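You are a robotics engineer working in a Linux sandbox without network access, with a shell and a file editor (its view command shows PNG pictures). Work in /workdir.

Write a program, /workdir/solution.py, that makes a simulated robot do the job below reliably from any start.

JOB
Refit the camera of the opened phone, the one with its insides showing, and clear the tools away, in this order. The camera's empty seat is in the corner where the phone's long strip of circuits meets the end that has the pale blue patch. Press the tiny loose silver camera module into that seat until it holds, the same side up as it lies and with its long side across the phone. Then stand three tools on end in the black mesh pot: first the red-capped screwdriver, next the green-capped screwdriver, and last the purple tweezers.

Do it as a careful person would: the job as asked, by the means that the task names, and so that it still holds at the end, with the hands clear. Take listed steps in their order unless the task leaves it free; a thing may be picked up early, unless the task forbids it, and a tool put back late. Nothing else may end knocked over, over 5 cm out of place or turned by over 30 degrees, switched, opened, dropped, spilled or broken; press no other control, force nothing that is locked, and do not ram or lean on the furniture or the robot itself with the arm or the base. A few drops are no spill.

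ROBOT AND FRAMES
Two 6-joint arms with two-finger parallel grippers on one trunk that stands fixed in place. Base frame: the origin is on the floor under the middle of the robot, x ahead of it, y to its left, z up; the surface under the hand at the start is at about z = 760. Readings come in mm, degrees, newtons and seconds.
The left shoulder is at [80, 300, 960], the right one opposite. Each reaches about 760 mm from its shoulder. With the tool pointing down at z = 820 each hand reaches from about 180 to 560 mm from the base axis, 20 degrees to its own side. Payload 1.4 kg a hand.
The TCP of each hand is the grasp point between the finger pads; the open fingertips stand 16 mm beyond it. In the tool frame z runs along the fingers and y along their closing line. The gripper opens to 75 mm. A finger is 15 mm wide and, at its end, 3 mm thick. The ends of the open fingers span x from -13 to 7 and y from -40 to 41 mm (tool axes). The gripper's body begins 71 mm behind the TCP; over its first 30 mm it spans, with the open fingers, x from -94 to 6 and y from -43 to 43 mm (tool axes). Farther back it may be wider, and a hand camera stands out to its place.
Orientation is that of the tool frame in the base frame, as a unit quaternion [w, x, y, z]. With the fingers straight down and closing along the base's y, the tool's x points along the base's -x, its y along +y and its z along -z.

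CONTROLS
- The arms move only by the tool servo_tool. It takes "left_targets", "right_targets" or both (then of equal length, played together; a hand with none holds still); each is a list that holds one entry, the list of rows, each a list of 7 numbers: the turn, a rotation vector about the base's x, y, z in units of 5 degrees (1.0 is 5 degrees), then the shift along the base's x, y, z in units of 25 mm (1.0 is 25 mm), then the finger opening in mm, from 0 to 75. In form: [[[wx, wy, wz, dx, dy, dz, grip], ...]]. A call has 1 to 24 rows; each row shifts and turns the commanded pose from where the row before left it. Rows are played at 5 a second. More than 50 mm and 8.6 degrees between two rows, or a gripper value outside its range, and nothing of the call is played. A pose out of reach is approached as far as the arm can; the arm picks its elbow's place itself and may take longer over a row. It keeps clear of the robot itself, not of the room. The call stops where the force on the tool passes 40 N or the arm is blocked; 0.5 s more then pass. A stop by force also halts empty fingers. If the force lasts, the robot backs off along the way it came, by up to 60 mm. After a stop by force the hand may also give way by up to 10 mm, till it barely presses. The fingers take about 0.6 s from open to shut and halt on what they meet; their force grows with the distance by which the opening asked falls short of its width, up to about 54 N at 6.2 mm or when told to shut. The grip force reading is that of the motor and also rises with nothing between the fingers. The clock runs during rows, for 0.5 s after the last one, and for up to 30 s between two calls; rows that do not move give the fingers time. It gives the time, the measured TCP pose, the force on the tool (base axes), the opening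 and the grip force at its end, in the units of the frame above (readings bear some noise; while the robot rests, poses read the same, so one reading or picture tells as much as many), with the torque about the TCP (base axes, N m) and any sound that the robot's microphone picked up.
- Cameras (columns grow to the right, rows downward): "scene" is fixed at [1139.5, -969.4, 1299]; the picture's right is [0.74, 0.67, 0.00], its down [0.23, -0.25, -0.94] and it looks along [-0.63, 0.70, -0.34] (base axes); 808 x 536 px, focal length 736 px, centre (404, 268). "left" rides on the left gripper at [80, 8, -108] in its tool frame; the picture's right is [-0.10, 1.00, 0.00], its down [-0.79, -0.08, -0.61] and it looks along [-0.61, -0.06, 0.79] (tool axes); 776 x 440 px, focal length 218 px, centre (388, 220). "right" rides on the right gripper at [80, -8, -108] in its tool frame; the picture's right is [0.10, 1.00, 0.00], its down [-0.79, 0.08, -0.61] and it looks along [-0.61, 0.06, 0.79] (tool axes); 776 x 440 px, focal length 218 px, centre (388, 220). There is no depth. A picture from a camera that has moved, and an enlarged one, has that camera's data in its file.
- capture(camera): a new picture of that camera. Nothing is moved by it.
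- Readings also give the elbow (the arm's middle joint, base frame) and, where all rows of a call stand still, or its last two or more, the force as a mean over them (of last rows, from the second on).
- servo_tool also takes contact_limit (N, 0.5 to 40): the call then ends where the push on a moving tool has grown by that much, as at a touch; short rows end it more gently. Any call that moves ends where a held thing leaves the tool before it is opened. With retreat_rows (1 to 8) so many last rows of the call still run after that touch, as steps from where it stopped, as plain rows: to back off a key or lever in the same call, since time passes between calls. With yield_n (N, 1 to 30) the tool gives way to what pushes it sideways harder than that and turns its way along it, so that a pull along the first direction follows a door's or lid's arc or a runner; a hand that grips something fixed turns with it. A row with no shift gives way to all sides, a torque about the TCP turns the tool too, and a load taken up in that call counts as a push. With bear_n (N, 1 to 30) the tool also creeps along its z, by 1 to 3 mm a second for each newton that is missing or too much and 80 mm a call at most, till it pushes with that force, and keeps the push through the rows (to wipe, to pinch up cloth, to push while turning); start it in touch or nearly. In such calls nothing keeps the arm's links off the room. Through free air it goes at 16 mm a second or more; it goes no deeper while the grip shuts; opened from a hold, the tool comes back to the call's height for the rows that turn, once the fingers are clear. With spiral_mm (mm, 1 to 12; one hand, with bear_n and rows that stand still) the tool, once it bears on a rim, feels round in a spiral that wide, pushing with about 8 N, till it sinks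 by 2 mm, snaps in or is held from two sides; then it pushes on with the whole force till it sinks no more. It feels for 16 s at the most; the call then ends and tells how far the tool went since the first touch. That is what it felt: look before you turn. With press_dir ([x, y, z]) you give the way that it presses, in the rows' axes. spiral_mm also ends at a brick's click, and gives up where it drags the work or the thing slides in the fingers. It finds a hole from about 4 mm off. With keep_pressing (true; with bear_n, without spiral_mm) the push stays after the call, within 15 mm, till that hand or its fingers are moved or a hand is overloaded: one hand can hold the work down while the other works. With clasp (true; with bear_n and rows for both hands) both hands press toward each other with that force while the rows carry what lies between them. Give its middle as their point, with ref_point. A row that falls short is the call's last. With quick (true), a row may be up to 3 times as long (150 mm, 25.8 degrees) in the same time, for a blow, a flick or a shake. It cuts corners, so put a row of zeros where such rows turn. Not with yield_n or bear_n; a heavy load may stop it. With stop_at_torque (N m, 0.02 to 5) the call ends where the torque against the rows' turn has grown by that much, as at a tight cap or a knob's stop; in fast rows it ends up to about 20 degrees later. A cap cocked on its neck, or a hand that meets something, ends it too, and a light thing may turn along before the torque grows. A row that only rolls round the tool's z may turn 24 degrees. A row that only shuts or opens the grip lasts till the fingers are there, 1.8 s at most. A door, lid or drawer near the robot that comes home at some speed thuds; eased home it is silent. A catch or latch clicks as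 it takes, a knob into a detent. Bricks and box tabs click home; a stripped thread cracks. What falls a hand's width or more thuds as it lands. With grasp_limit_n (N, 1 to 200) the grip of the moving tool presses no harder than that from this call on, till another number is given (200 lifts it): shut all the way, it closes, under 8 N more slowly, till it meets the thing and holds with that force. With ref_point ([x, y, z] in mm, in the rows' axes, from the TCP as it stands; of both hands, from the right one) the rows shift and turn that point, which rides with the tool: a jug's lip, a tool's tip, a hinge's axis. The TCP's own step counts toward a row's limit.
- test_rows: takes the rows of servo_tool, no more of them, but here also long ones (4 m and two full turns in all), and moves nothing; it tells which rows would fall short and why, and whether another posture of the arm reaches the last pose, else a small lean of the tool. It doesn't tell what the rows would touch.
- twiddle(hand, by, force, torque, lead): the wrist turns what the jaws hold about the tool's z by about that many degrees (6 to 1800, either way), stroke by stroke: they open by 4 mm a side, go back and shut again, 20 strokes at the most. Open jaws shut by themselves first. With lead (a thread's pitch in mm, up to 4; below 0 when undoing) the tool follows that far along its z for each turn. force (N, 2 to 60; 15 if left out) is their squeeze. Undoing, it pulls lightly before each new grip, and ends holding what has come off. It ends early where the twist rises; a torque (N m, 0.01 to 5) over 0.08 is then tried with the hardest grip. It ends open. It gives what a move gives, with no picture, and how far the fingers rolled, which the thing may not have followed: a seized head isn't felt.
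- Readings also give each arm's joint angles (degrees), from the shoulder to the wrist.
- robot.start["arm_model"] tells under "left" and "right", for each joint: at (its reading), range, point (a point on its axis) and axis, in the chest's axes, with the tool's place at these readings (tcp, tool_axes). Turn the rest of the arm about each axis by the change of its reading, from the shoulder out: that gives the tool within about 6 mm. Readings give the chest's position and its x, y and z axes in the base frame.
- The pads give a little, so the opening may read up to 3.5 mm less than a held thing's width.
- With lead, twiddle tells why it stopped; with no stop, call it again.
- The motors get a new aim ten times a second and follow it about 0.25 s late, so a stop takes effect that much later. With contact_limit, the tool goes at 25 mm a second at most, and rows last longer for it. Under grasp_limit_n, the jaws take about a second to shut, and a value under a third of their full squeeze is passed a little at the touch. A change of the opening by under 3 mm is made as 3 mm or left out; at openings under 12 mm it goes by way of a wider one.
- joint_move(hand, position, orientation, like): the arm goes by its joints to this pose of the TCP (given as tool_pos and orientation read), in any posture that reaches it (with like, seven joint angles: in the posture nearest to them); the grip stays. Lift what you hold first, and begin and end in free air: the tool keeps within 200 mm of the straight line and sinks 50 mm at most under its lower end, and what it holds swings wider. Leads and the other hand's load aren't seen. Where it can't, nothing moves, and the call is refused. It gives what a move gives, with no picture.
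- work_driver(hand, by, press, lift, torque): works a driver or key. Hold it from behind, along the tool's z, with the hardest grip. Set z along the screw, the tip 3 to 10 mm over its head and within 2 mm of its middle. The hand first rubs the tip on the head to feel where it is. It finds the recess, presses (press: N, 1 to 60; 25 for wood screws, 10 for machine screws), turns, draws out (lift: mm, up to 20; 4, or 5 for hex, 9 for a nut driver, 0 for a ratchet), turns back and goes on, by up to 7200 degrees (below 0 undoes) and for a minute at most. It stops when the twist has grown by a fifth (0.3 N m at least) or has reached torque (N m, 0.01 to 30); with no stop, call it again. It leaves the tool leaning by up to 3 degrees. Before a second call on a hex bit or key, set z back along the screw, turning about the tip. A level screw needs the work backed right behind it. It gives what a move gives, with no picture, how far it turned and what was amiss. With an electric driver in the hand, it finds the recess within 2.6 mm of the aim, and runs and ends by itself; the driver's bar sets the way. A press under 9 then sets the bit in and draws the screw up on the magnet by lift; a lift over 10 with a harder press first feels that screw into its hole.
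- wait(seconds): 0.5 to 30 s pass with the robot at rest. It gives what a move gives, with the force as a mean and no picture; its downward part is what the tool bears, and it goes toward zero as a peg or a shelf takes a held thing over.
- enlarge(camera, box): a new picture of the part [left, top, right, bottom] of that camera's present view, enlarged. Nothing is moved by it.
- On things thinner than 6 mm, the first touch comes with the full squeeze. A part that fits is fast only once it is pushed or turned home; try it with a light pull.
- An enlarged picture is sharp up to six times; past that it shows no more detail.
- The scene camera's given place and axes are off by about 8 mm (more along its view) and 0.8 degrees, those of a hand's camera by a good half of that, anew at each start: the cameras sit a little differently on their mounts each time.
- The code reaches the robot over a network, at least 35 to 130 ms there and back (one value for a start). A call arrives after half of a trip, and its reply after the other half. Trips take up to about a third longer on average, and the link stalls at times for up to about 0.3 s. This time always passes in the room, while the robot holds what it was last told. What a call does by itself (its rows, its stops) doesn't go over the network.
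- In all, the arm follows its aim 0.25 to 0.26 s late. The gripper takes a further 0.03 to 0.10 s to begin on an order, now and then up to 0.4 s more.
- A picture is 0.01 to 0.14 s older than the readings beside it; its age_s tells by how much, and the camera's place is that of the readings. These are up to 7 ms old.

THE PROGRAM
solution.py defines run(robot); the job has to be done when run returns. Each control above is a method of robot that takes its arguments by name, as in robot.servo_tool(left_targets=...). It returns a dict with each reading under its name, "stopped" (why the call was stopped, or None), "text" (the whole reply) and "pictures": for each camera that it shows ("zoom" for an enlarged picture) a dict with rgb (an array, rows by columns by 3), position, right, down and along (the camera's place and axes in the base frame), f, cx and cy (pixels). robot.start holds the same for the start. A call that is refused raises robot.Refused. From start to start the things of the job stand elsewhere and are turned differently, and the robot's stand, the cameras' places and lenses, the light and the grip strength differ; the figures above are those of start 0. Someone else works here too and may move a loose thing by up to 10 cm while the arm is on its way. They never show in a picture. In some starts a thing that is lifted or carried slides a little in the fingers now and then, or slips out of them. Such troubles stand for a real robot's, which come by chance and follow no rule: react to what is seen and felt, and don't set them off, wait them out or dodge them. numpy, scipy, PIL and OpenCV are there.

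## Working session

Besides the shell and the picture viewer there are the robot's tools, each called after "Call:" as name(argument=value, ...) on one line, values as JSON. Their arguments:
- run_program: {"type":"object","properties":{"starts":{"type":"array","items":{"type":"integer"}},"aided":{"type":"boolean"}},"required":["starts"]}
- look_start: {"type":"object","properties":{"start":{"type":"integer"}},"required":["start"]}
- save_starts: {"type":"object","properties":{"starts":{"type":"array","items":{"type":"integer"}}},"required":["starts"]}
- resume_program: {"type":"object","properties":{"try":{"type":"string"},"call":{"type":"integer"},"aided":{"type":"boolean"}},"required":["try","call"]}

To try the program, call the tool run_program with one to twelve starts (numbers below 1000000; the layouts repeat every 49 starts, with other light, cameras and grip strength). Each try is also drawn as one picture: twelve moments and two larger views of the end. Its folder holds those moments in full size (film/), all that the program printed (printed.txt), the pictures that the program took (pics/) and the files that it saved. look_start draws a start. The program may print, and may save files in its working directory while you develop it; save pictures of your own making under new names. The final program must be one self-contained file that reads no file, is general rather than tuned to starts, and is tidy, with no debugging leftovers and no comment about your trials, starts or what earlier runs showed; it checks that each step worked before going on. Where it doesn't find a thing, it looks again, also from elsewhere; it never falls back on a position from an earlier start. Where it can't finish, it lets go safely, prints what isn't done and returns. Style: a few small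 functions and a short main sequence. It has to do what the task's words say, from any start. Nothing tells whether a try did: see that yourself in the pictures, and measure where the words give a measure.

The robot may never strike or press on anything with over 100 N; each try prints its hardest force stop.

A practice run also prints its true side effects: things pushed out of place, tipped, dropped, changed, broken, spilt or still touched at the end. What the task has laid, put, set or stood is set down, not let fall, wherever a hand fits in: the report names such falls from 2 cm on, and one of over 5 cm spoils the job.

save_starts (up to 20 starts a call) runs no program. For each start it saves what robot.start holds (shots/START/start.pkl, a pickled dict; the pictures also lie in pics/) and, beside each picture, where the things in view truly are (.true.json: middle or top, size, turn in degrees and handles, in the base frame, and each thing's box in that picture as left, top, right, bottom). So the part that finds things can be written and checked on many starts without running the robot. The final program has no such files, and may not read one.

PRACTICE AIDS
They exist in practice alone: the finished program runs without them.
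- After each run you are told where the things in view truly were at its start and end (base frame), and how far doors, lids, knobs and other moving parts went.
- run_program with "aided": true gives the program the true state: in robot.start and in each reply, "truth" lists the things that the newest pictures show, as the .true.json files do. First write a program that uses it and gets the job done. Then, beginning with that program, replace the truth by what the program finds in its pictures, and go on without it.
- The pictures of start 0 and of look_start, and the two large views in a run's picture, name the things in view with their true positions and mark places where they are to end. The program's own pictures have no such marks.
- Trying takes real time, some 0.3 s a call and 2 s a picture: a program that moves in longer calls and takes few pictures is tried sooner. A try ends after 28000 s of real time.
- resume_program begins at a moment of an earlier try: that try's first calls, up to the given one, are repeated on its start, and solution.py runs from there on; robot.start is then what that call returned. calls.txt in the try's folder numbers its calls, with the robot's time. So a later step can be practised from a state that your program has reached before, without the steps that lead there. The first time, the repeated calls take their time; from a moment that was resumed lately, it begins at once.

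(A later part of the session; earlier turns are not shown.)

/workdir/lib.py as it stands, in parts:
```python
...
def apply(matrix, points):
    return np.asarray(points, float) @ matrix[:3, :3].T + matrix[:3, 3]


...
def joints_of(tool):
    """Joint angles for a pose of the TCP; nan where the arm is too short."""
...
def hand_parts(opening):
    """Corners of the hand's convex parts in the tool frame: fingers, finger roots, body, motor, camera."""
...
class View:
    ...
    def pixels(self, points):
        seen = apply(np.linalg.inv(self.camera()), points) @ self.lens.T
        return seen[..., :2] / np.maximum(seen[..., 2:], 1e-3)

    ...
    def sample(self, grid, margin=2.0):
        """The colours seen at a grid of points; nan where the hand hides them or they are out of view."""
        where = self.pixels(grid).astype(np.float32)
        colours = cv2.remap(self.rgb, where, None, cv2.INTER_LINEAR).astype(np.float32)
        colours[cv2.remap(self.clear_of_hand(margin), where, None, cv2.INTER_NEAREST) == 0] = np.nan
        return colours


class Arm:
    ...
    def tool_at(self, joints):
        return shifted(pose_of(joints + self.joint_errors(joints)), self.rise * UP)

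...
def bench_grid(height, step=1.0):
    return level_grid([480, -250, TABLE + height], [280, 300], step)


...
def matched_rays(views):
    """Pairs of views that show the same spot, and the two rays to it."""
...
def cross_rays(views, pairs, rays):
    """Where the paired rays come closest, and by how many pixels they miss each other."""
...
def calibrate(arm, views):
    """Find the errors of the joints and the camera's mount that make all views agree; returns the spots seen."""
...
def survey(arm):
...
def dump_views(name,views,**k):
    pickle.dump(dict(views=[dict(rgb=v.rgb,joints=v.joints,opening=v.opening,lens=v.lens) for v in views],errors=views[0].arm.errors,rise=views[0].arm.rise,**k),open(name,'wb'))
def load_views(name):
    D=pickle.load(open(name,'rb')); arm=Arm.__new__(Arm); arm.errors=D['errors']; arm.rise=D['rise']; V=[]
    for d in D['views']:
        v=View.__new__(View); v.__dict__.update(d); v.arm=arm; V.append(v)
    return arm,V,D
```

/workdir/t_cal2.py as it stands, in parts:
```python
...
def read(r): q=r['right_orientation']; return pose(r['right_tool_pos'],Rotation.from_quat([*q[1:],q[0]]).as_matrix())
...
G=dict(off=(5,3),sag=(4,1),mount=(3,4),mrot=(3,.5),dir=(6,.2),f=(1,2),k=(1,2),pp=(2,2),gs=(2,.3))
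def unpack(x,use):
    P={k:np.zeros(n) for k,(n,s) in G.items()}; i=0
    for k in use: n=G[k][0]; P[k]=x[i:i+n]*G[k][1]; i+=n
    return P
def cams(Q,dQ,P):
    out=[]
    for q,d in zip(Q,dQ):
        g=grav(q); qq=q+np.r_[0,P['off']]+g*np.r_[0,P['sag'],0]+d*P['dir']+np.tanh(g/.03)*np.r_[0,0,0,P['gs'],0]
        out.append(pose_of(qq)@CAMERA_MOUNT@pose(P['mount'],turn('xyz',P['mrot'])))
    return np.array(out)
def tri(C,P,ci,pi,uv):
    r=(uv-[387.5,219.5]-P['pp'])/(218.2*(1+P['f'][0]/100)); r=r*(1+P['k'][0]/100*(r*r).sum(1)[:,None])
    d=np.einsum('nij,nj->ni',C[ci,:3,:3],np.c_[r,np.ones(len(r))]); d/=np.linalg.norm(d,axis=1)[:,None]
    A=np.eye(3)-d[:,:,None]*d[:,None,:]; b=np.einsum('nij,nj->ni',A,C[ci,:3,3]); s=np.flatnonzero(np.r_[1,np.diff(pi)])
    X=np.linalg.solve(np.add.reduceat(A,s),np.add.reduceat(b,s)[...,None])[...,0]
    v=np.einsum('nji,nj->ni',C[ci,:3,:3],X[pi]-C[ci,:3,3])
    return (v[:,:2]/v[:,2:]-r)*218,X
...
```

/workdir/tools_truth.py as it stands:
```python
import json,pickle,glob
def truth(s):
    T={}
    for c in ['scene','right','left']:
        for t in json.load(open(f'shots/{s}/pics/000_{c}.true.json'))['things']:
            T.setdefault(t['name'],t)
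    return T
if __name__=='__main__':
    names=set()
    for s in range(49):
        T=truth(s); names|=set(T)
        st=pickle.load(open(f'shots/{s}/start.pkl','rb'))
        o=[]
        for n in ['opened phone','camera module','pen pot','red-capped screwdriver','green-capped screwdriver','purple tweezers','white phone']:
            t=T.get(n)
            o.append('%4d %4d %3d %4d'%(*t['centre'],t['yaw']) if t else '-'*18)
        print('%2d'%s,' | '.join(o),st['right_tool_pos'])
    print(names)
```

Call:
run_program(starts=[0,3,11,31,46,21])

```text
start 0: the program ran to its end; ended at 56 s after 32 calls; force stops 0; side effects: none; picture: runs/009_start0/film.png
truly, at the start (base frame, mm): opened phone middle [419.0, -161.0, 763.0], turned 144.0 degrees; red-capped screwdriver middle [478.0, -267.0, 766.0], turned 87.0 degrees; pen pot middle [624.0, -197.0, 809.0], turned 109.0 degrees; green-capped screwdriver middle [482.0, -310.0, 766.0], turned 87.0 degrees; purple tweezers middle [478.0, -373.0, 764.0], turned -171.0 degrees; steel pry card middle [463.0, -310.0, 760.0], turned -138.0 degrees; purple tweezers leg middle [481.0, -375.0, 764.0], turned to -0.0 degrees (shut 0.0, open 1.0); heating plate switch middle [463.0, -418.0, 780.0], turned to -11.0 degrees (shut -11.0, open 11.0); green swivel cap middle [543.0, -302.0, 770.0], turned to -2.9 degrees (shut 0.0, open 360.0); red swivel cap middle [539.0, -259.0, 770.0], turned to -2.9 degrees (shut 0.0, open 360.0); steel tweezers leg middle [548.0, -329.0, 763.0], turned to -0.0 degrees (shut 0.0, open 1.0); steel tweezers middle [543.0, -325.0, 763.0], turned -154.0 degrees; camera module middle [540.0, -170.0, 761.0], turned -82.0 degrees; tape roll middle [616.0, -370.0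, 770.0], turned -160.0 degrees; heating plate dial middle [464.0, -541.0, 788.0], turned to 0.0 degrees (shut 0.0, open 240.0); white phone middle [506.0, 79.0, 765.0], turned -85.0 degrees
truly, at the end (base frame, mm): opened phone middle [419.0, -161.0, 763.0], turned 144.0 degrees; red-capped screwdriver middle [478.0, -267.0, 766.0], turned 87.0 degrees; pen pot middle [624.0, -197.0, 809.0], turned 109.0 degrees; green-capped screwdriver middle [482.0, -310.0, 766.0], turned 87.0 degrees; purple tweezers middle [478.0, -373.0, 764.0], turned -171.0 degrees; opened phone side key middle [429.0, -215.0, 764.0], slid to -0.0 (shut 0.0, open 1.0); steel pry card middle [463.0, -310.0, 760.0], turned -138.0 degrees; red swivel cap middle [539.0, -259.0, 770.0], turned to -2.9 degrees (shut 0.0, open 360.0); green swivel cap middle [543.0, -302.0, 770.0], turned to -2.9 degrees (shut 0.0, open 360.0); camera module middle [540.0, -170.0, 761.0], turned -82.0 degrees; steel tweezers leg middle [548.0, -329.0, 763.0], turned to -0.0 degrees (shut 0.0, open 1.0); steel tweezers middle [543.0, -325.0, 763.0], turned -154.0 degrees; purple tweezers leg middle [481.0, -375.0, 764.0], turned to -0.0 degrees (shut 0.0, open 1.0); heating plate switch middle [463.0, -418.0, 780.0], turned to -11.0 degrees (shut -11.0, open 11.0); tape roll middle [616.0, -370.0, 770.0], turned -160.0 degrees; bubble wrap middle [632.0, -366.0, 761.0], its own corners [[583.0, -314.0, 761.0], [577.0, -410.0, 761.0], [680.0, -418.0, 761.0], [687.0, -322.0, 761.0]], 100% lying open
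truly, parts that move: purple tweezers leg turns from 0 (shut) to 1 (open) degrees: -0 at the start, -0 to -0 on the way, -0 at the end; heating plate switch turns from -11 (shut) to 11 (open) degrees: -11 at the start, -11 to -11 on the way, -11 at the end; green swivel cap turns from 0 (shut) to 360 (open) degrees: -2.9 at the start, -2.9 to -2.9 on the way, -2.9 at the end; red swivel cap turns from 0 (shut) to 360 (open) degrees: -2.9 at the start, -2.9 to -2.9 on the way, -2.9 at the end; steel tweezers leg turns from 0 (shut) to 1 (open) degrees: -0 at the start, -0 to -0 on the way, -0 at the end; heating plate dial turns from 0 (shut) to 240 (open) degrees: 0 at the start, 0 to 0 on the way, 0 at the end; opened phone side key slides from 0 (shut) to 1 (open) mm: -0 at the start, -0 to -0 on the way, -0 at the end; cracked black phone side key slides from 0 (shut) to 1 (open) mm: -0 at the start, -0 to -0 on the way, -0 at the end

start 3: the program ran to its end; ended at 55 s after 32 calls; force stops 0; side effects: none; picture: runs/009_start3/film.png
truly, at the start (base frame, mm): opened phone middle [477.0, -140.0, 763.0], turned 21.0 degrees; red-capped screwdriver middle [528.0, -267.0, 766.0], turned 87.0 degrees; pen pot middle [666.0, -122.0, 809.0], turned 70.0 degrees; green-capped screwdriver middle [532.0, -310.0, 766.0], turned 87.0 degrees; purple tweezers middle [653.0, -313.0, 766.0], turned 39.0 degrees; steel pry card middle [513.0, -310.0, 760.0], turned -138.0 degrees; heating plate switch middle [513.0, -418.0, 780.0], turned to -11.0 degrees (shut -11.0, open 11.0); opened phone side key middle [426.0, -119.0, 764.0], slid to -0.0 (shut 0.0, open 1.0); green swivel cap middle [593.0, -302.0, 770.0], turned to -2.9 degrees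 (shut 0.0, open 360.0); red swivel cap middle [589.0, -259.0, 770.0], turned to -2.9 degrees (shut 0.0, open 360.0); steel tweezers leg middle [598.0, -329.0, 763.0], turned to -0.0 degrees (shut 0.0, open 1.0); steel tweezers middle [593.0, -325.0, 763.0], turned -154.0 degrees; camera module middle [590.0, -170.0, 761.0], turned -82.0 degrees; purple tweezers leg middle [649.0, -313.0, 766.0], turned to -0.0 degrees (shut 0.0, open 1.0); heating plate dial middle [514.0, -541.0, 788.0], turned to 0.0 degrees (shut 0.0, open 240.0); used phone battery middle [450.0, -555.0, 762.0], turned -94.0 degrees
truly, at the end (base frame, mm): opened phone middle [477.0, -140.0, 763.0], turned 21.0 degrees; red-capped screwdriver middle [528.0, -267.0, 766.0], turned 87.0 degrees; pen pot middle [666.0, -122.0, 809.0], turned 70.0 degrees; green-capped screwdriver middle [532.0, -310.0, 766.0], turned 87.0 degrees; purple tweezers middle [653.0, -313.0, 766.0], turned 39.0 degrees; steel pry card middle [513.0, -310.0, 760.0], turned -138.0 degrees; opened phone side key middle [426.0, -119.0, 764.0], slid to -0.0 (shut 0.0, open 1.0); red swivel cap middle [589.0, -259.0, 770.0], turned to -2.9 degrees (shut 0.0, open 360.0); green swivel cap middle [593.0, -302.0, 770.0], turned to -2.9 degrees (shut 0.0, open 360.0); camera module middle [590.0, -170.0, 761.0], turned -82.0 degrees; heating plate switch middle [513.0, -418.0, 780.0], turned to -11.0 degrees (shut -11.0, open 11.0); steel tweezers leg middle [598.0, -329.0, 763.0], turned to -0.0 degrees (shut 0.0, open 1.0); steel tweezers middle [593.0, -325.0, 763.0], turned -154.0 degrees; purple tweezers leg middle [649.0, -313.0, 766.0], turned to -0.0 degrees (shut 0.0, open 1.0); tape roll middle [666.0, -370.0, 770.0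], turned -160.0 degrees; bubble wrap middle [682.0, -366.0, 761.0], its own corners [[633.0, -314.0, 761.0], [627.0, -410.0, 761.0], [731.0, -418.0, 761.0], [737.0, -322.0, 761.0]], 100% lying open
truly, parts that move: heating plate switch turns from -11 (shut) to 11 (open) degrees: -11 at the start, -11 to -11 on the way, -11 at the end; opened phone side key slides from 0 (shut) to 1 (open) mm: -0 at the start, -0 to -0 on the way, -0 at the end; green swivel cap turns from 0 (shut) to 360 (open) degrees: -2.9 at the start, -2.9 to -2.9 on the way, -2.9 at the end; red swivel cap turns from 0 (shut) to 360 (open) degrees: -2.9 at the start, -2.9 to -2.9 on the way, -2.9 at the end; steel tweezers leg turns from 0 (shut) to 1 (open) degrees: -0 at the start, -0 to -0 on the way, -0 at the end; purple tweezers leg turns from 0 (shut) to 1 (open) degrees: -0 at the start, -0 to -0 on the way, -0 at the end; heating plate dial turns from 0 (shut) to 240 (open) degrees: 0 at the start, 0 to 0 on the way, 0 at the end; white phone side key slides from 0 (shut) to 1 (open) mm: -0 at the start, -0 to -0 on the way, -0 at the end

start 11: the program ran to its end; ended at 55 s after 32 calls; force stops 0; side effects: none; picture: runs/009_start11/film.png
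truly, at the start (base frame, mm): opened phone middle [387.0, -155.0, 763.0], turned 0.0 degrees; red-capped screwdriver middle [378.0, -317.0, 766.0], turned 87.0 degrees; pen pot middle [542.0, -241.0, 809.0], turned -39.0 degrees; green-capped screwdriver middle [382.0, -360.0, 766.0], turned 87.0 degrees; purple tweezers middle [373.0, -416.0, 764.0], turned 180.0 degrees; red swivel cap middle [439.0, -309.0, 770.0], turned to -2.9 degrees (shut 0.0, open 360.0); green swivel cap middle [443.0, -352.0, 770.0], turned to -2.9 degrees (shut 0.0, open 360.0); steel pry card middle [363.0, -360.0, 760.0], turned -138.0 degrees; steel tweezers middle [443.0, -375.0, 763.0], turned -154.0 degrees; steel tweezers leg middle [448.0, -379.0, 763.0], turned to -0.0 degrees (shut 0.0, open 1.0); camera module middle [440.0, -220.0, 761.0], turned -82.0 degrees; purple tweezers leg middle [375.0, -419.0, 764.0], turned to -0.0 degrees (shut 0.0, open 1.0); heating plate switch middle [363.0, -468.0, 780.0], turned to -11.0 degrees (shut -11.0, open 11.0); tape roll middle [516.0, -420.0, 770.0], turned -160.0 degrees; bubble wrap middle [532.0, -416.0, 761.0], its own corners [[483.0, -364.0, 761.0], [477.0, -460.0, 761.0], [580.0, -468.0, 761.0], [587.0, -372.0, 761.0]], 100% lying open; cracked black phone middle [405.0, -54.0, 764.0], turned -88.0 degrees
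truly, at the end (base frame, mm): opened phone middle [387.0, -155.0, 763.0], turned 0.0 degrees; red-capped screwdriver middle [378.0, -317.0, 766.0], turned 87.0 degrees; pen pot middle [503.0, -281.0, 809.0], turned -40.0 degrees; green-capped screwdriver middle [382.0, -360.0, 766.0], turned 87.0 degrees; purple tweezers middle [373.0, -416.0, 764.0], turned 180.0 degrees; camera module middle [440.0, -220.0, 761.0], turned -82.0 degrees; red swivel cap middle [439.0, -309.0, 770.0], turned to -2.9 degrees (shut 0.0, open 360.0); green swivel cap middle [443.0, -352.0, 770.0], turned to -2.9 degrees (shut 0.0, open 360.0); steel tweezers middle [443.0, -375.0, 763.0], turned -154.0 degrees; steel tweezers leg middle [448.0, -379.0, 763.0], turned to -0.0 degrees (shut 0.0, open 1.0); steel pry card middle [363.0, -360.0, 760.0], turned -138.0 degrees; cracked black phone side key middle [442.0, -89.0, 764.0], slid to -0.0 (shut 0.0, open 1.0); tape roll middle [516.0, -420.0, 770.0], turned -160.0 degrees; bubble wrap middle [532.0, -416.0, 761.0], its own corners [[483.0, -364.0, 761.0], [477.0, -460.0, 761.0], [580.0, -468.0, 761.0], [587.0, -372.0, 761.0]], 100% lying open; cracked black phone middle [405.0, -54.0, 764.0], turned -88.0 degrees; heating plate switch middle [363.0, -468.0, 780.0], turned to -11.0 degrees (shut -11.0, open 11.0)
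truly, parts that move: red swivel cap turns from 0 (shut) to 360 (open) degrees: -2.9 at the start, -2.9 to -2.9 on the way, -2.9 at the end; green swivel cap turns from 0 (shut) to 360 (open) degrees: -2.9 at the start, -2.9 to -2.9 on the way, -2.9 at the end; steel tweezers leg turns from 0 (shut) to 1 (open) degrees: -0 at the start, -0 to -0 on the way, -0 at the end; purple tweezers leg turns from 0 (shut) to 1 (open) degrees: -0 at the start, -0 to -0 on the way, -0 at the end; heating plate switch turns from -11 (shut) to 11 (open) degrees: -11 at the start, -11 to -11 on the way, -11 at the end; white phone side key slides from 0 (shut) to 1 (open) mm: -0 at the start, -0 to -0 on the way, -0 at the end; cracked black phone side key slides from 0 (shut) to 1 (open) mm: -0 at the start, -0 to -0 on the way, -0 at the end

start 31: the program ran to its end; ended at 56 s after 32 calls; force stops 0; side effects: none; picture: runs/009_start31/film.png
truly, at the start (base frame, mm): opened phone middle [330.0, -177.0, 763.0], turned -17.0 degrees; red-capped screwdriver middle [378.0, -267.0, 766.0], turned 87.0 degrees; pen pot middle [511.0, -188.0, 809.0], turned -98.0 degrees; green-capped screwdriver middle [382.0, -310.0, 766.0], turned 87.0 degrees; purple tweezers middle [503.0, -313.0, 766.0], turned 39.0 degrees; green swivel cap middle [443.0, -302.0, 770.0], turned to -2.9 degrees (shut 0.0, open 360.0); red swivel cap middle [439.0, -259.0, 770.0], turned to -2.9 degrees (shut 0.0, open 360.0); steel pry card middle [363.0, -310.0, 760.0], turned -138.0 degrees; steel tweezers leg middle [448.0, -329.0, 763.0], turned to -0.0 degrees (shut 0.0, open 1.0); steel tweezers middle [443.0, -325.0, 763.0], turned -154.0 degrees; purple tweezers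 leg middle [499.0, -313.0, 766.0], turned to -0.0 degrees (shut 0.0, open 1.0); heating plate switch middle [363.0, -418.0, 780.0], turned to -11.0 degrees (shut -11.0, open 11.0); tape roll middle [516.0, -370.0, 770.0], turned -160.0 degrees; camera module middle [440.0, -170.0, 761.0], turned -82.0 degrees; bubble wrap middle [532.0, -366.0, 761.0], its own corners [[483.0, -314.0, 761.0], [477.0, -410.0, 761.0], [581.0, -418.0, 761.0], [587.0, -322.0, 761.0]], 100% lying open; screen heating plate middle [461.0, -494.0, 771.0], turned -93.0 degrees
truly, at the end (base frame, mm): opened phone middle [330.0, -177.0, 763.0], turned -17.0 degrees; red-capped screwdriver middle [378.0, -267.0, 766.0], turned 87.0 degrees; pen pot middle [511.0, -188.0, 809.0], turned -98.0 degrees; green-capped screwdriver middle [382.0, -310.0, 766.0], turned 87.0 degrees; purple tweezers middle [503.0, -313.0, 766.0], turned 39.0 degrees; red swivel cap middle [439.0, -259.0, 770.0], turned to -2.9 degrees (shut 0.0, open 360.0); green swivel cap middle [443.0, -302.0, 770.0], turned to -2.9 degrees (shut 0.0, open 360.0); steel tweezers middle [443.0, -325.0, 763.0], turned -154.0 degrees; purple tweezers leg middle [499.0, -313.0, 766.0], turned to -0.0 degrees (shut 0.0, open 1.0); steel tweezers leg middle [448.0, -329.0, 763.0], turned to -0.0 degrees (shut 0.0, open 1.0); camera module middle [440.0, -170.0, 761.0], turned -82.0 degrees; steel pry card middle [363.0, -310.0, 760.0], turned -138.0 degrees; tape roll middle [516.0, -370.0, 770.0], turned -160.0 degrees; bubble wrap middle [532.0, -366.0, 761.0], its own corners [[483.0, -314.0, 761.0], [477.0, -410.0, 761.0], [581.0, -418.0, 761.0], [587.0, -322.0, 761.0]], 100% lying open; heating plate switch middle [363.0,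 -418.0, 780.0], turned to -11.0 degrees (shut -11.0, open 11.0); white phone middle [406.0, 79.0, 765.0], turned -85.0 degrees
truly, parts that move: green swivel cap turns from 0 (shut) to 360 (open) degrees: -2.9 at the start, -2.9 to -2.9 on the way, -2.9 at the end; red swivel cap turns from 0 (shut) to 360 (open) degrees: -2.9 at the start, -2.9 to -2.9 on the way, -2.9 at the end; steel tweezers leg turns from 0 (shut) to 1 (open) degrees: -0 at the start, -0 to -0 on the way, -0 at the end; purple tweezers leg turns from 0 (shut) to 1 (open) degrees: -0 at the start, -0 to -0 on the way, -0 at the end; heating plate switch turns from -11 (shut) to 11 (open) degrees: -11 at the start, -11 to -11 on the way, -11 at the end; heating plate dial turns from 0 (shut) to 240 (open) degrees: 0 at the start, 0 to 0 on the way, 0 at the end; cracked black phone side key slides from 0 (shut) to 1 (open) mm: -0 at the start, -0 to -0 on the way, -0 at the end

start 46: the program ran to its end; ended at 55 s after 32 calls; force stops 0; side effects: none; picture: runs/009_start46/film.png
truly, at the start (base frame, mm): opened phone middle [283.0, -155.0, 763.0], turned 97.0 degrees; red-capped screwdriver middle [378.0, -267.0, 766.0], turned 87.0 degrees; pen pot middle [527.0, -158.0, 809.0], turned -126.0 degrees; green-capped screwdriver middle [382.0, -310.0, 766.0], turned 87.0 degrees; purple tweezers middle [503.0, -313.0, 766.0], turned 39.0 degrees; green swivel cap middle [443.0, -302.0, 770.0], turned to -2.9 degrees (shut 0.0, open 360.0); steel pry card middle [363.0, -310.0, 760.0], turned -138.0 degrees; red swivel cap middle [439.0, -259.0, 770.0], turned to -2.9 degrees (shut 0.0, open 360.0); steel tweezers leg middle [448.0, -329.0, 763.0],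 turned to -0.0 degrees (shut 0.0, open 1.0); steel tweezers middle [443.0, -325.0, 763.0], turned -154.0 degrees; purple tweezers leg middle [499.0, -313.0, 766.0], turned to -0.0 degrees (shut 0.0, open 1.0); heating plate switch middle [363.0, -418.0, 780.0], turned to -11.0 degrees (shut -11.0, open 11.0); tape roll middle [516.0, -370.0, 770.0], turned -160.0 degrees; camera module middle [440.0, -170.0, 761.0], turned -82.0 degrees; bubble wrap middle [532.0, -366.0, 761.0], its own corners [[483.0, -314.0, 761.0], [477.0, -410.0, 761.0], [581.0, -418.0, 761.0], [587.0, -322.0, 761.0]], 100% lying open; screen heating plate middle [461.0, -494.0, 771.0], turned -93.0 degrees
truly, at the end (base frame, mm): opened phone middle [283.0, -155.0, 763.0], turned 97.0 degrees; red-capped screwdriver middle [378.0, -267.0, 766.0], turned 87.0 degrees; pen pot middle [543.0, -220.0, 809.0], turned -132.0 degrees; green-capped screwdriver middle [382.0, -310.0, 766.0], turned 87.0 degrees; purple tweezers middle [503.0, -313.0, 766.0], turned 39.0 degrees; red swivel cap middle [439.0, -259.0, 770.0], turned to -2.9 degrees (shut 0.0, open 360.0); green swivel cap middle [443.0, -302.0, 770.0], turned to -2.9 degrees (shut 0.0, open 360.0); steel tweezers middle [443.0, -325.0, 763.0], turned -154.0 degrees; purple tweezers leg middle [499.0, -313.0, 766.0], turned to -0.0 degrees (shut 0.0, open 1.0); steel tweezers leg middle [448.0, -329.0, 763.0], turned to -0.0 degrees (shut 0.0, open 1.0); camera module middle [440.0, -170.0, 761.0], turned -82.0 degrees; steel pry card middle [363.0, -310.0, 760.0], turned -138.0 degrees; tape roll middle [516.0, -370.0, 770.0], turned -160.0 degrees; bubble wrap middle [532.0, -366.0, 761.0], its own corners [[483.0, -314.0, 761.0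], [477.0, -410.0, 761.0], [581.0, -418.0, 761.0], [587.0, -322.0, 761.0]], 100% lying open; heating plate switch middle [363.0, -418.0, 780.0], turned to -11.0 degrees (shut -11.0, open 11.0); cracked black phone side key middle [442.0, -39.0, 764.0], slid to -0.0 (shut 0.0, open 1.0)
truly, parts that move: green swivel cap turns from 0 (shut) to 360 (open) degrees: -2.9 at the start, -2.9 to -2.9 on the way, -2.9 at the end; red swivel cap turns from 0 (shut) to 360 (open) degrees: -2.9 at the start, -2.9 to -2.9 on the way, -2.9 at the end; steel tweezers leg turns from 0 (shut) to 1 (open) degrees: -0 at the start, -0 to -0 on the way, -0 at the end; purple tweezers leg turns from 0 (shut) to 1 (open) degrees: -0 at the start, -0 to -0 on the way, -0 at the end; heating plate switch turns from -11 (shut) to 11 (open) degrees: -11 at the start, -11 to -11 on the way, -11 at the end; heating plate dial turns from 0 (shut) to 240 (open) degrees: 0 at the start, 0 to 0 on the way, 0 at the end; opened phone side key slides from 0 (shut) to 1 (open) mm: -0 at the start, -0 to -0 on the way, -0 at the end; cracked black phone side key slides from 0 (shut) to 1 (open) mm: -0 at the start, -0 to -0 on the way, -0 at the end

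start 21: the program ran to its end; ended at 57 s after 32 calls; force stops 0; side effects: none; picture: runs/009_start21/film.png
truly, at the start (base frame, mm): opened phone middle [352.0, -146.0, 763.0], turned -93.0 degrees; red-capped screwdriver middle [428.0, -267.0, 766.0], turned 87.0 degrees; pen pot middle [566.0, -127.0, 809.0], turned -63.0 degrees; green-capped screwdriver middle [432.0, -310.0, 766.0], turned 87.0 degrees; purple tweezers middle [621.0, -237.0, 764.0], turned 18.0 degrees; steel pry card middle [413.0, -310.0, 760.0], turned -138.0 degrees; green swivel cap middle [493.0, -302.0, 770.0], turned to -2.9 degrees (shut 0.0, open 360.0); red swivel cap middle [489.0, -259.0, 770.0], turned to -2.9 degrees (shut 0.0, open 360.0); heating plate switch middle [413.0, -418.0, 780.0], turned to -11.0 degrees (shut -11.0, open 11.0); steel tweezers leg middle [498.0, -329.0, 763.0], turned to -0.0 degrees (shut 0.0, open 1.0); steel tweezers middle [493.0, -325.0, 763.0], turned -154.0 degrees; camera module middle [490.0, -170.0, 761.0], turned -82.0 degrees; tape roll middle [566.0, -370.0, 770.0], turned -160.0 degrees; bubble wrap middle [582.0, -366.0, 761.0], its own corners [[533.0, -314.0, 761.0], [527.0, -410.0, 761.0], [630.0, -418.0, 761.0], [637.0, -322.0, 761.0]], 100% lying open; screen heating plate middle [511.0, -494.0, 771.0], turned -93.0 degrees; white phone middle [456.0, 79.0, 765.0], turned -85.0 degrees
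truly, at the end (base frame, mm): opened phone middle [352.0, -146.0, 763.0], turned -93.0 degrees; red-capped screwdriver middle [428.0, -267.0, 766.0], turned 87.0 degrees; pen pot middle [566.0, -127.0, 809.0], turned -63.0 degrees; green-capped screwdriver middle [432.0, -310.0, 766.0], turned 87.0 degrees; purple tweezers middle [621.0, -237.0, 764.0], turned 18.0 degrees; red swivel cap middle [489.0, -259.0, 770.0], turned to -2.9 degrees (shut 0.0, open 360.0); green swivel cap middle [493.0, -302.0, 770.0], turned to -2.9 degrees (shut 0.0, open 360.0); steel pry card middle [413.0, -310.0, 760.0], turned -138.0 degrees; steel tweezers middle [493.0, -325.0, 763.0], turned -154.0 degrees; camera module middle [490.0, -170.0, 761.0], turned -82.0 degrees; steel tweezers leg middle [498.0, -329.0, 763.0], turned to -0.0 degrees (shut 0.0, open 1.0); opened phone side key middle [391.0, -108.0, 764.0], slid to -0.0 (shut 0.0, open 1.0); tape roll middle [566.0, -370.0, 770.0], turned -160.0 degrees; heating plate switch middle [413.0, -418.0, 780.0], turned to -11.0 degrees (shut -11.0, open 11.0); purple tweezers leg middle [618.0, -235.0, 764.0], turned to -0.0 degrees (shut 0.0, open 1.0); bubble wrap middle [582.0, -366.0, 761.0], its own corners [[533.0, -314.0, 761.0], [527.0, -410.0, 761.0], [630.0, -418.0, 761.0], [637.0, -322.0, 761.0]], 100% lying open
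truly, parts that move: green swivel cap turns from 0 (shut) to 360 (open) degrees: -2.9 at the start, -2.9 to -2.9 on the way, -2.9 at the end; red swivel cap turns from 0 (shut) to 360 (open) degrees: -2.9 at the start, -2.9 to -2.9 on the way, -2.9 at the end; heating plate switch turns from -11 (shut) to 11 (open) degrees: -11 at the start, -11 to -11 on the way, -11 at the end; steel tweezers leg turns from 0 (shut) to 1 (open) degrees: -0 at the start, -0 to -0 on the way, -0 at the end; heating plate dial turns from 0 (shut) to 240 (open) degrees: 0 at the start, 0 to 0 on the way, 0 at the end; purple tweezers leg turns from 0 (shut) to 1 (open) degrees: -0 at the start, -0 to -0 on the way, -0 at the end; opened phone side key slides from 0 (shut) to 1 (open) mm: -0 at the start, -0 to -0 on the way, -0 at the end
```

```bash
cd /workdir
cat > t_sur.py <<'E'
from lib import *
from tools_truth import truth
import warnings; warnings.simplefilter('ignore')
ims=[];tips=[]
for s in [0,3,11,31,46,21]:
    arm,V,D=load_views(f'runs/009_start{s}/survey.pkl'); t=time.time(); X=calibrate(arm,V[:12]); T=truth(s)
    ph=np.array(T['opened phone']['centre']); near=np.linalg.norm(X[:,:2]-ph[:2],axis=1)<60
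    z=np.percentile(X[near,2],[25,50,75]); print(s,len(X),near.sum(),arm.errors,z,np.round(time.time()-t,1))
    h,e=np.histogram(X[:,2],np.arange(720,800,2)); print('   ',h)
    arm.rise=763-z[1]
    dump_views(f'tmp/cal{s}.pkl',V)
    g=bench_grid(3); M=np.nanmedian([v.sample(g) for v in V[:12]],0); ims.append(np.nan_to_num(M).astype(np.uint8))
    im=V[13].rgb.copy()
    for part in hand_parts(V[13].opening)[:2]:
        for u in V[13].pixels(apply(arm.tool_at(V[13].joints),part)): cv2.circle(im,tuple(map(int,u)),2,(255,0,0),-1)
    tips.append(im[150:300,270:510])
cv2.imwrite('tmp/a.png',np.vstack([np.hstack(ims[:3]),np.hstack(ims[3:])])[...,::-1])
cv2.imwrite('tmp/b.png',cv2.resize(np.vstack([np.hstack(tips[:3]),np.hstack(tips[3:])])[...,::-1],None,fx=2,fy=2))
E
python3 t_sur.py
```

```text
0 1237 437 [ 0.73  0.51 -0.52 -0.85 -1.58  1.63 -0.3  -2.69  0.05  0.12  0.02  0.25] [751.16 752.48 753.71] 2.6
    [  0   0   1   0   1   6   0   2   1   2  17  71 163 134 116 212 239 153  21  12   9   3   3  14   4   0   0   0   0   0   0   0   0   0   0   0   0   0   0]
3 1227 305 [ 0.19 -0.11  3.28 -2.39  3.1  -2.28  3.61 -3.22 -0.74 -0.04 -0.01  0.55] [757.69 759.16 760.79] 2.2
    [  0   0   0   0   0   2   1   2   6  34  49   1   2   4  14  39  78  94 111 203 170 111  84  39  14   8  10   3   2   0   4   0   0   0   0   0   0   0   0]
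11 1327 134 [ 0.24 -0.12 -1.26 -0.11 -0.82  2.45 -0.63 -0.14 -0.33 -0.03 -0.24  0.  ] [756.99 758.4  759.79] 2.4
    [  0   0   0   0   0   0   1   5   0   2   3   6  12  28  75 152 226 297 271 123  78  24   9   3   5   2   0   0   4   1   0   0   0   0   0   0   0   0   0]
31 1421 64 [ 0.74  0.09 -0.7   0.76  1.31 -1.01  4.26 10.18  0.18 -0.15 -0.02  0.06] [755.19 756.36 757.41] 3.3
    [  1   0   0   0   1   3   2   3   6   8   8  26  36 100 207 321 399 109  96  42  15   1   3   3   1   4   1   0   1   0   0   0   0   0   0   0   0   0   0]
46 866 113 [-0.17  0.08 -0.89  0.64 -1.42 -5.25 -0.53 -1.74 -0.55 -0.55 -0.02 -0.  ] [760.85 761.68 762.64] 2.2
    [  0   0   0   0   0   0   0   1   2   0   2   4   4   7  15  13  38  38 116 234 180 120  41  14   5   1   3   5  10   8   3   1   0   0   0   0   0   0   0]
21 940 254 [-0.65  0.32 -1.13 -0.11 -4.8  -4.94 -6.62  9.79  0.12  0.4   0.03  1.13] [754.77 755.67 756.69] 2.7
    [  0   0   0   0   0   9   4   7   9   4   5   5  17  14  75 156 119 216 181  49  18   5   5   2  13  15   6   2   0   0   2   0   0   0   1   0   0   0   0]
```

View /workdir/tmp/a.png

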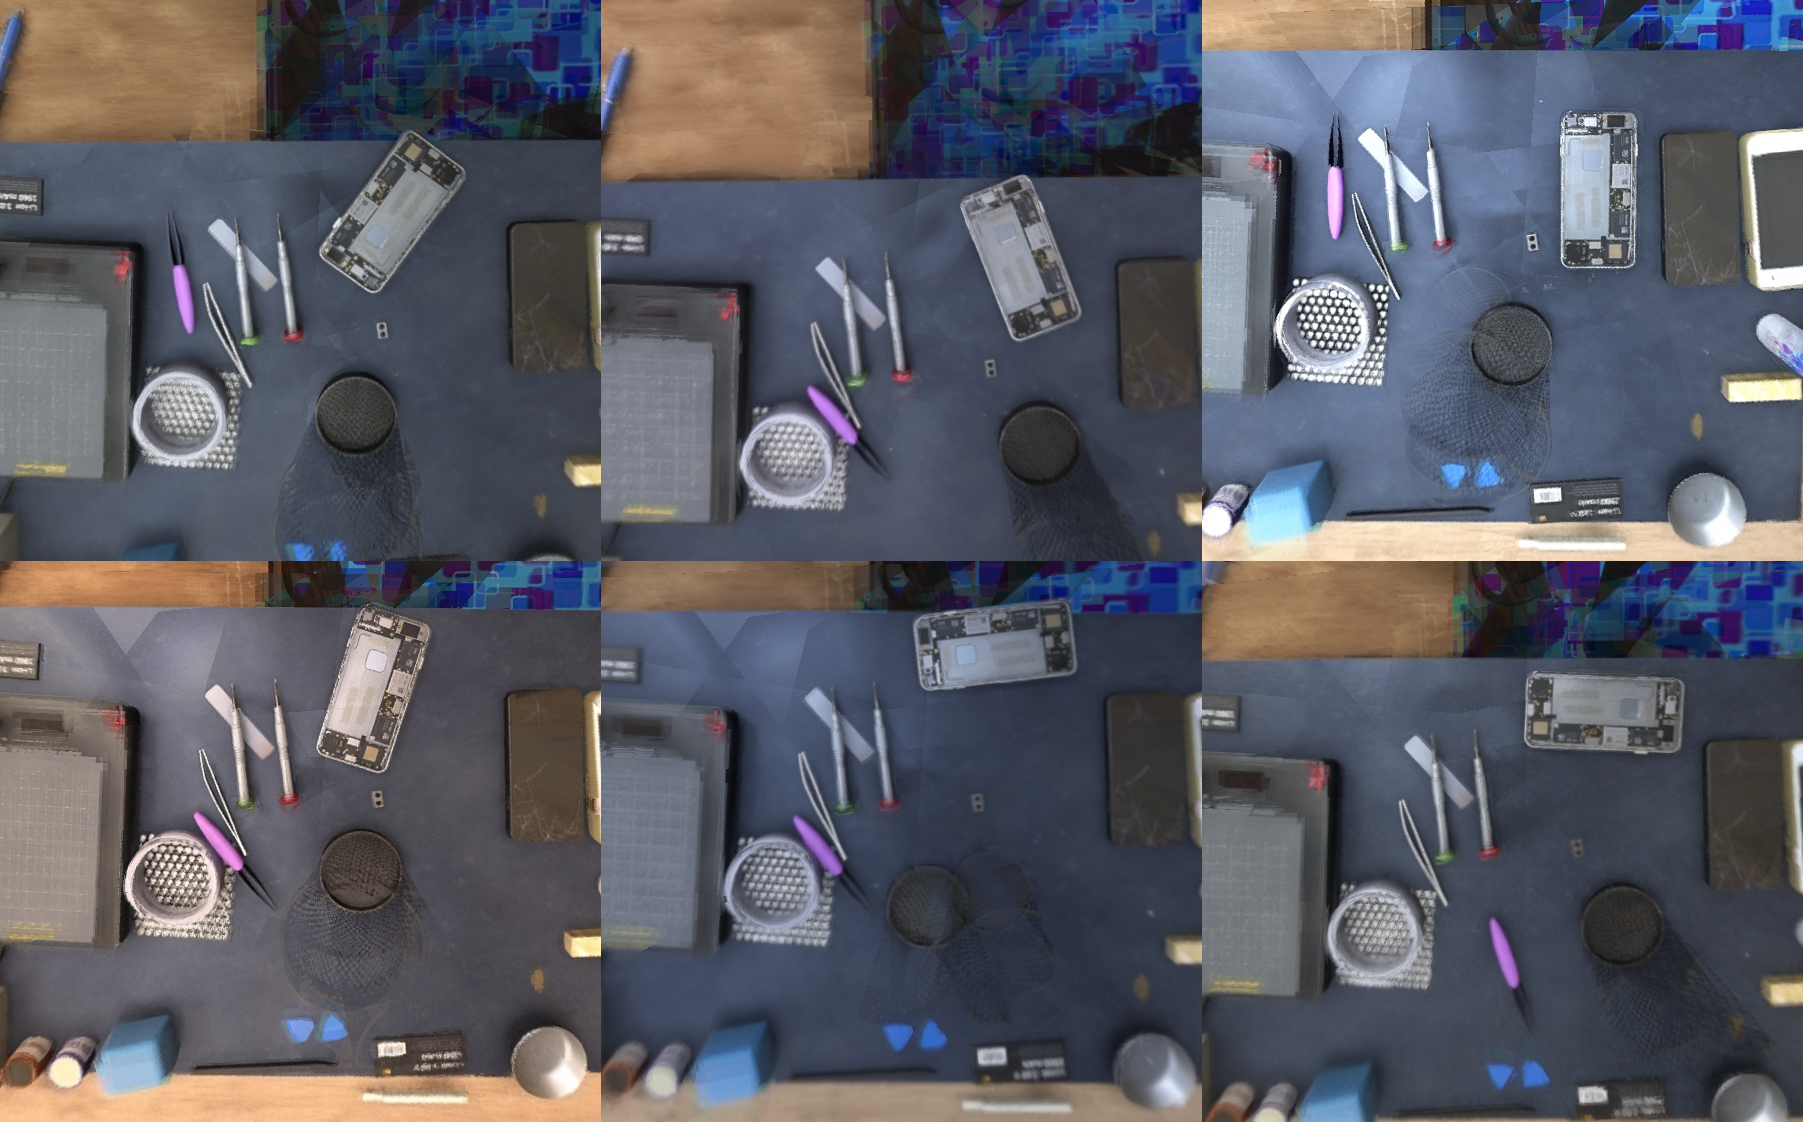

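View /workdir/tmp/b.png

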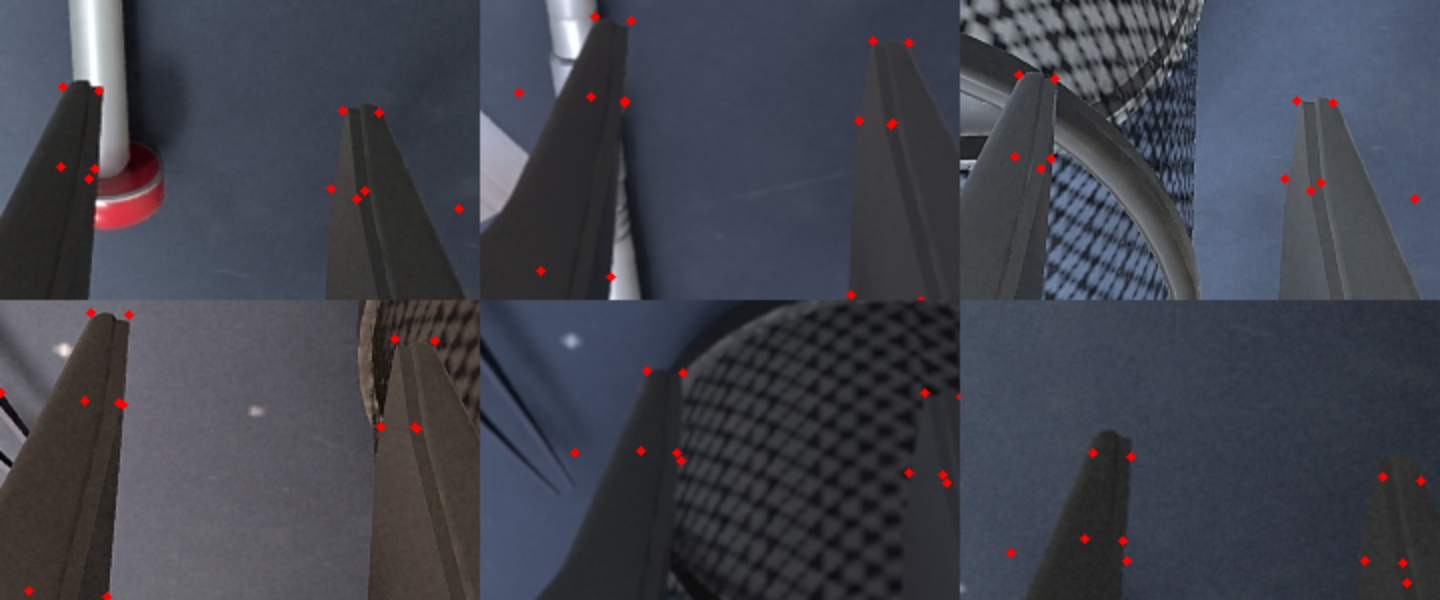

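```bash
cd /workdir; cat > t_tilt.py <<'E'
import io,contextlib
src=open('t_cal2.py').read().split("for run in")[0]; exec(src)
import cv2
ims=[]
for run in ['007_start0','007_start3','007_start11']:
    B=pickle.load(open(f'runs/{run}/ba.pkl','rb')); L=B['L']; Q=np.array([joints_of(read(l['r'])) for l in L]); dQ=np.sign(np.diff(Q,axis=0,prepend=Q[:1]))
    ci,pi,uv=B['ci'],B['pi'],B['uv']
    use=['off','sag','mount','mrot','dir','gs']
    x=np.zeros(sum(G[k][0] for k in use))
    def res(x): P=unpack(x,use); return np.r_[tri(cams(Q,dQ,P),P,ci,pi,uv)[0].ravel(),x*.3]
    for fs in [3,.2]: x=least_squares(res,x,loss='soft_l1',f_scale=fs,max_nfev=15).x
    P=unpack(x,use); r,X=tri(cams(Q,dQ,P),P,ci,pi,uv)
    T=B['T']; sh=np.array(T['red-capped screwdriver']['centre'])-[478,-267,766]
    for n,c,rad in [('phone',np.array(T['opened phone']['centre'])-sh,60),('battery(764)',[400,-555],35),('wrap',[616,-370],30),('card',[463,-310],40),('black(767)',[505,-4],35),('white(769)',[506,79],40),('plate',[590,-494],50),('picks',[755,-215],40),('batt2',[770,-100],40)]:
        m=np.linalg.norm(X[:,:2]-c[:2]-sh[:2],axis=1)<rad
        if m.sum()>2: print(n,m.sum(),np.median(X[m,2]).round(1),end=' | ')
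    print()
E
python3 t_tilt.py; python3 - <<'E'
from lib import *
from tools_truth import truth
for s in [0,3,11,31,46,21]:
    arm,V,D=load_views(f'tmp/cal{s}.pkl'); T=truth(s); pr,ra=matched_rays(V[:12]); X,m=cross_rays(V,pr,ra); X=X[abs(m)<.5]
    sh=np.array(T['red-capped screwdriver']['centre'])-[478,-267,766]
    print(s,end=' ')
    for n,c,rad in [('phone',np.array(T['opened phone']['centre'])-sh,60),('battery(764)',[400,-555],35),('wrap',[616,-370],30),('card',[463,-310],40),('black(767)',[505,-4],35),('white(769)',[506,79],40),('plate',[590,-494],50),('picks',[755,-215],40),('batt2',[770,-100],40)]:
        m=np.linalg.norm(X[:,:2]-c[:2]-sh[:2],axis=1)<rad
        if m.sum()>2: print(n,m.sum(),np.median(X[m,2]).round(1),end=' | ')
    print()
E
```

```text
phone 222 753.2 | battery(764) 76 753.4 | wrap 138 745.5 | card 36 752.9 | picks 10 739.7 | batt2 12 741.6 | 
phone 154 762.8 | battery(764) 57 762.5 | wrap 32 758.8 | card 28 763.0 | white(769) 4 765.2 | 
phone 200 759.2 | battery(764) 13 760.7 | wrap 93 755.5 | card 21 762.8 | plate 3 775.2 | picks 6 752.3 | batt2 11 754.4 | 
0 phone 477 763.2 | battery(764) 29 762.2 | wrap 104 755.1 | card 32 762.3 | 
3 phone 299 763.1 | battery(764) 39 766.6 | wrap 35 757.9 | card 19 764.9 | 
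11 phone 130 762.5 | wrap 69 760.2 | card 3 760.8 | picks 8 757.9 | batt2 83 758.4 | 
31 phone 68 763.8 | wrap 394 758.9 | card 9 762.3 | picks 11 752.9 | batt2 44 755.2 | 
46 phone 99 762.9 | wrap 109 760.0 | card 12 763.2 | batt2 31 760.6 | 
21 phone 294 763.1 | battery(764) 4 762.6 | wrap 58 760.9 | card 25 761.8 | picks 8 756.6 | batt2 27 759.4 | 
```

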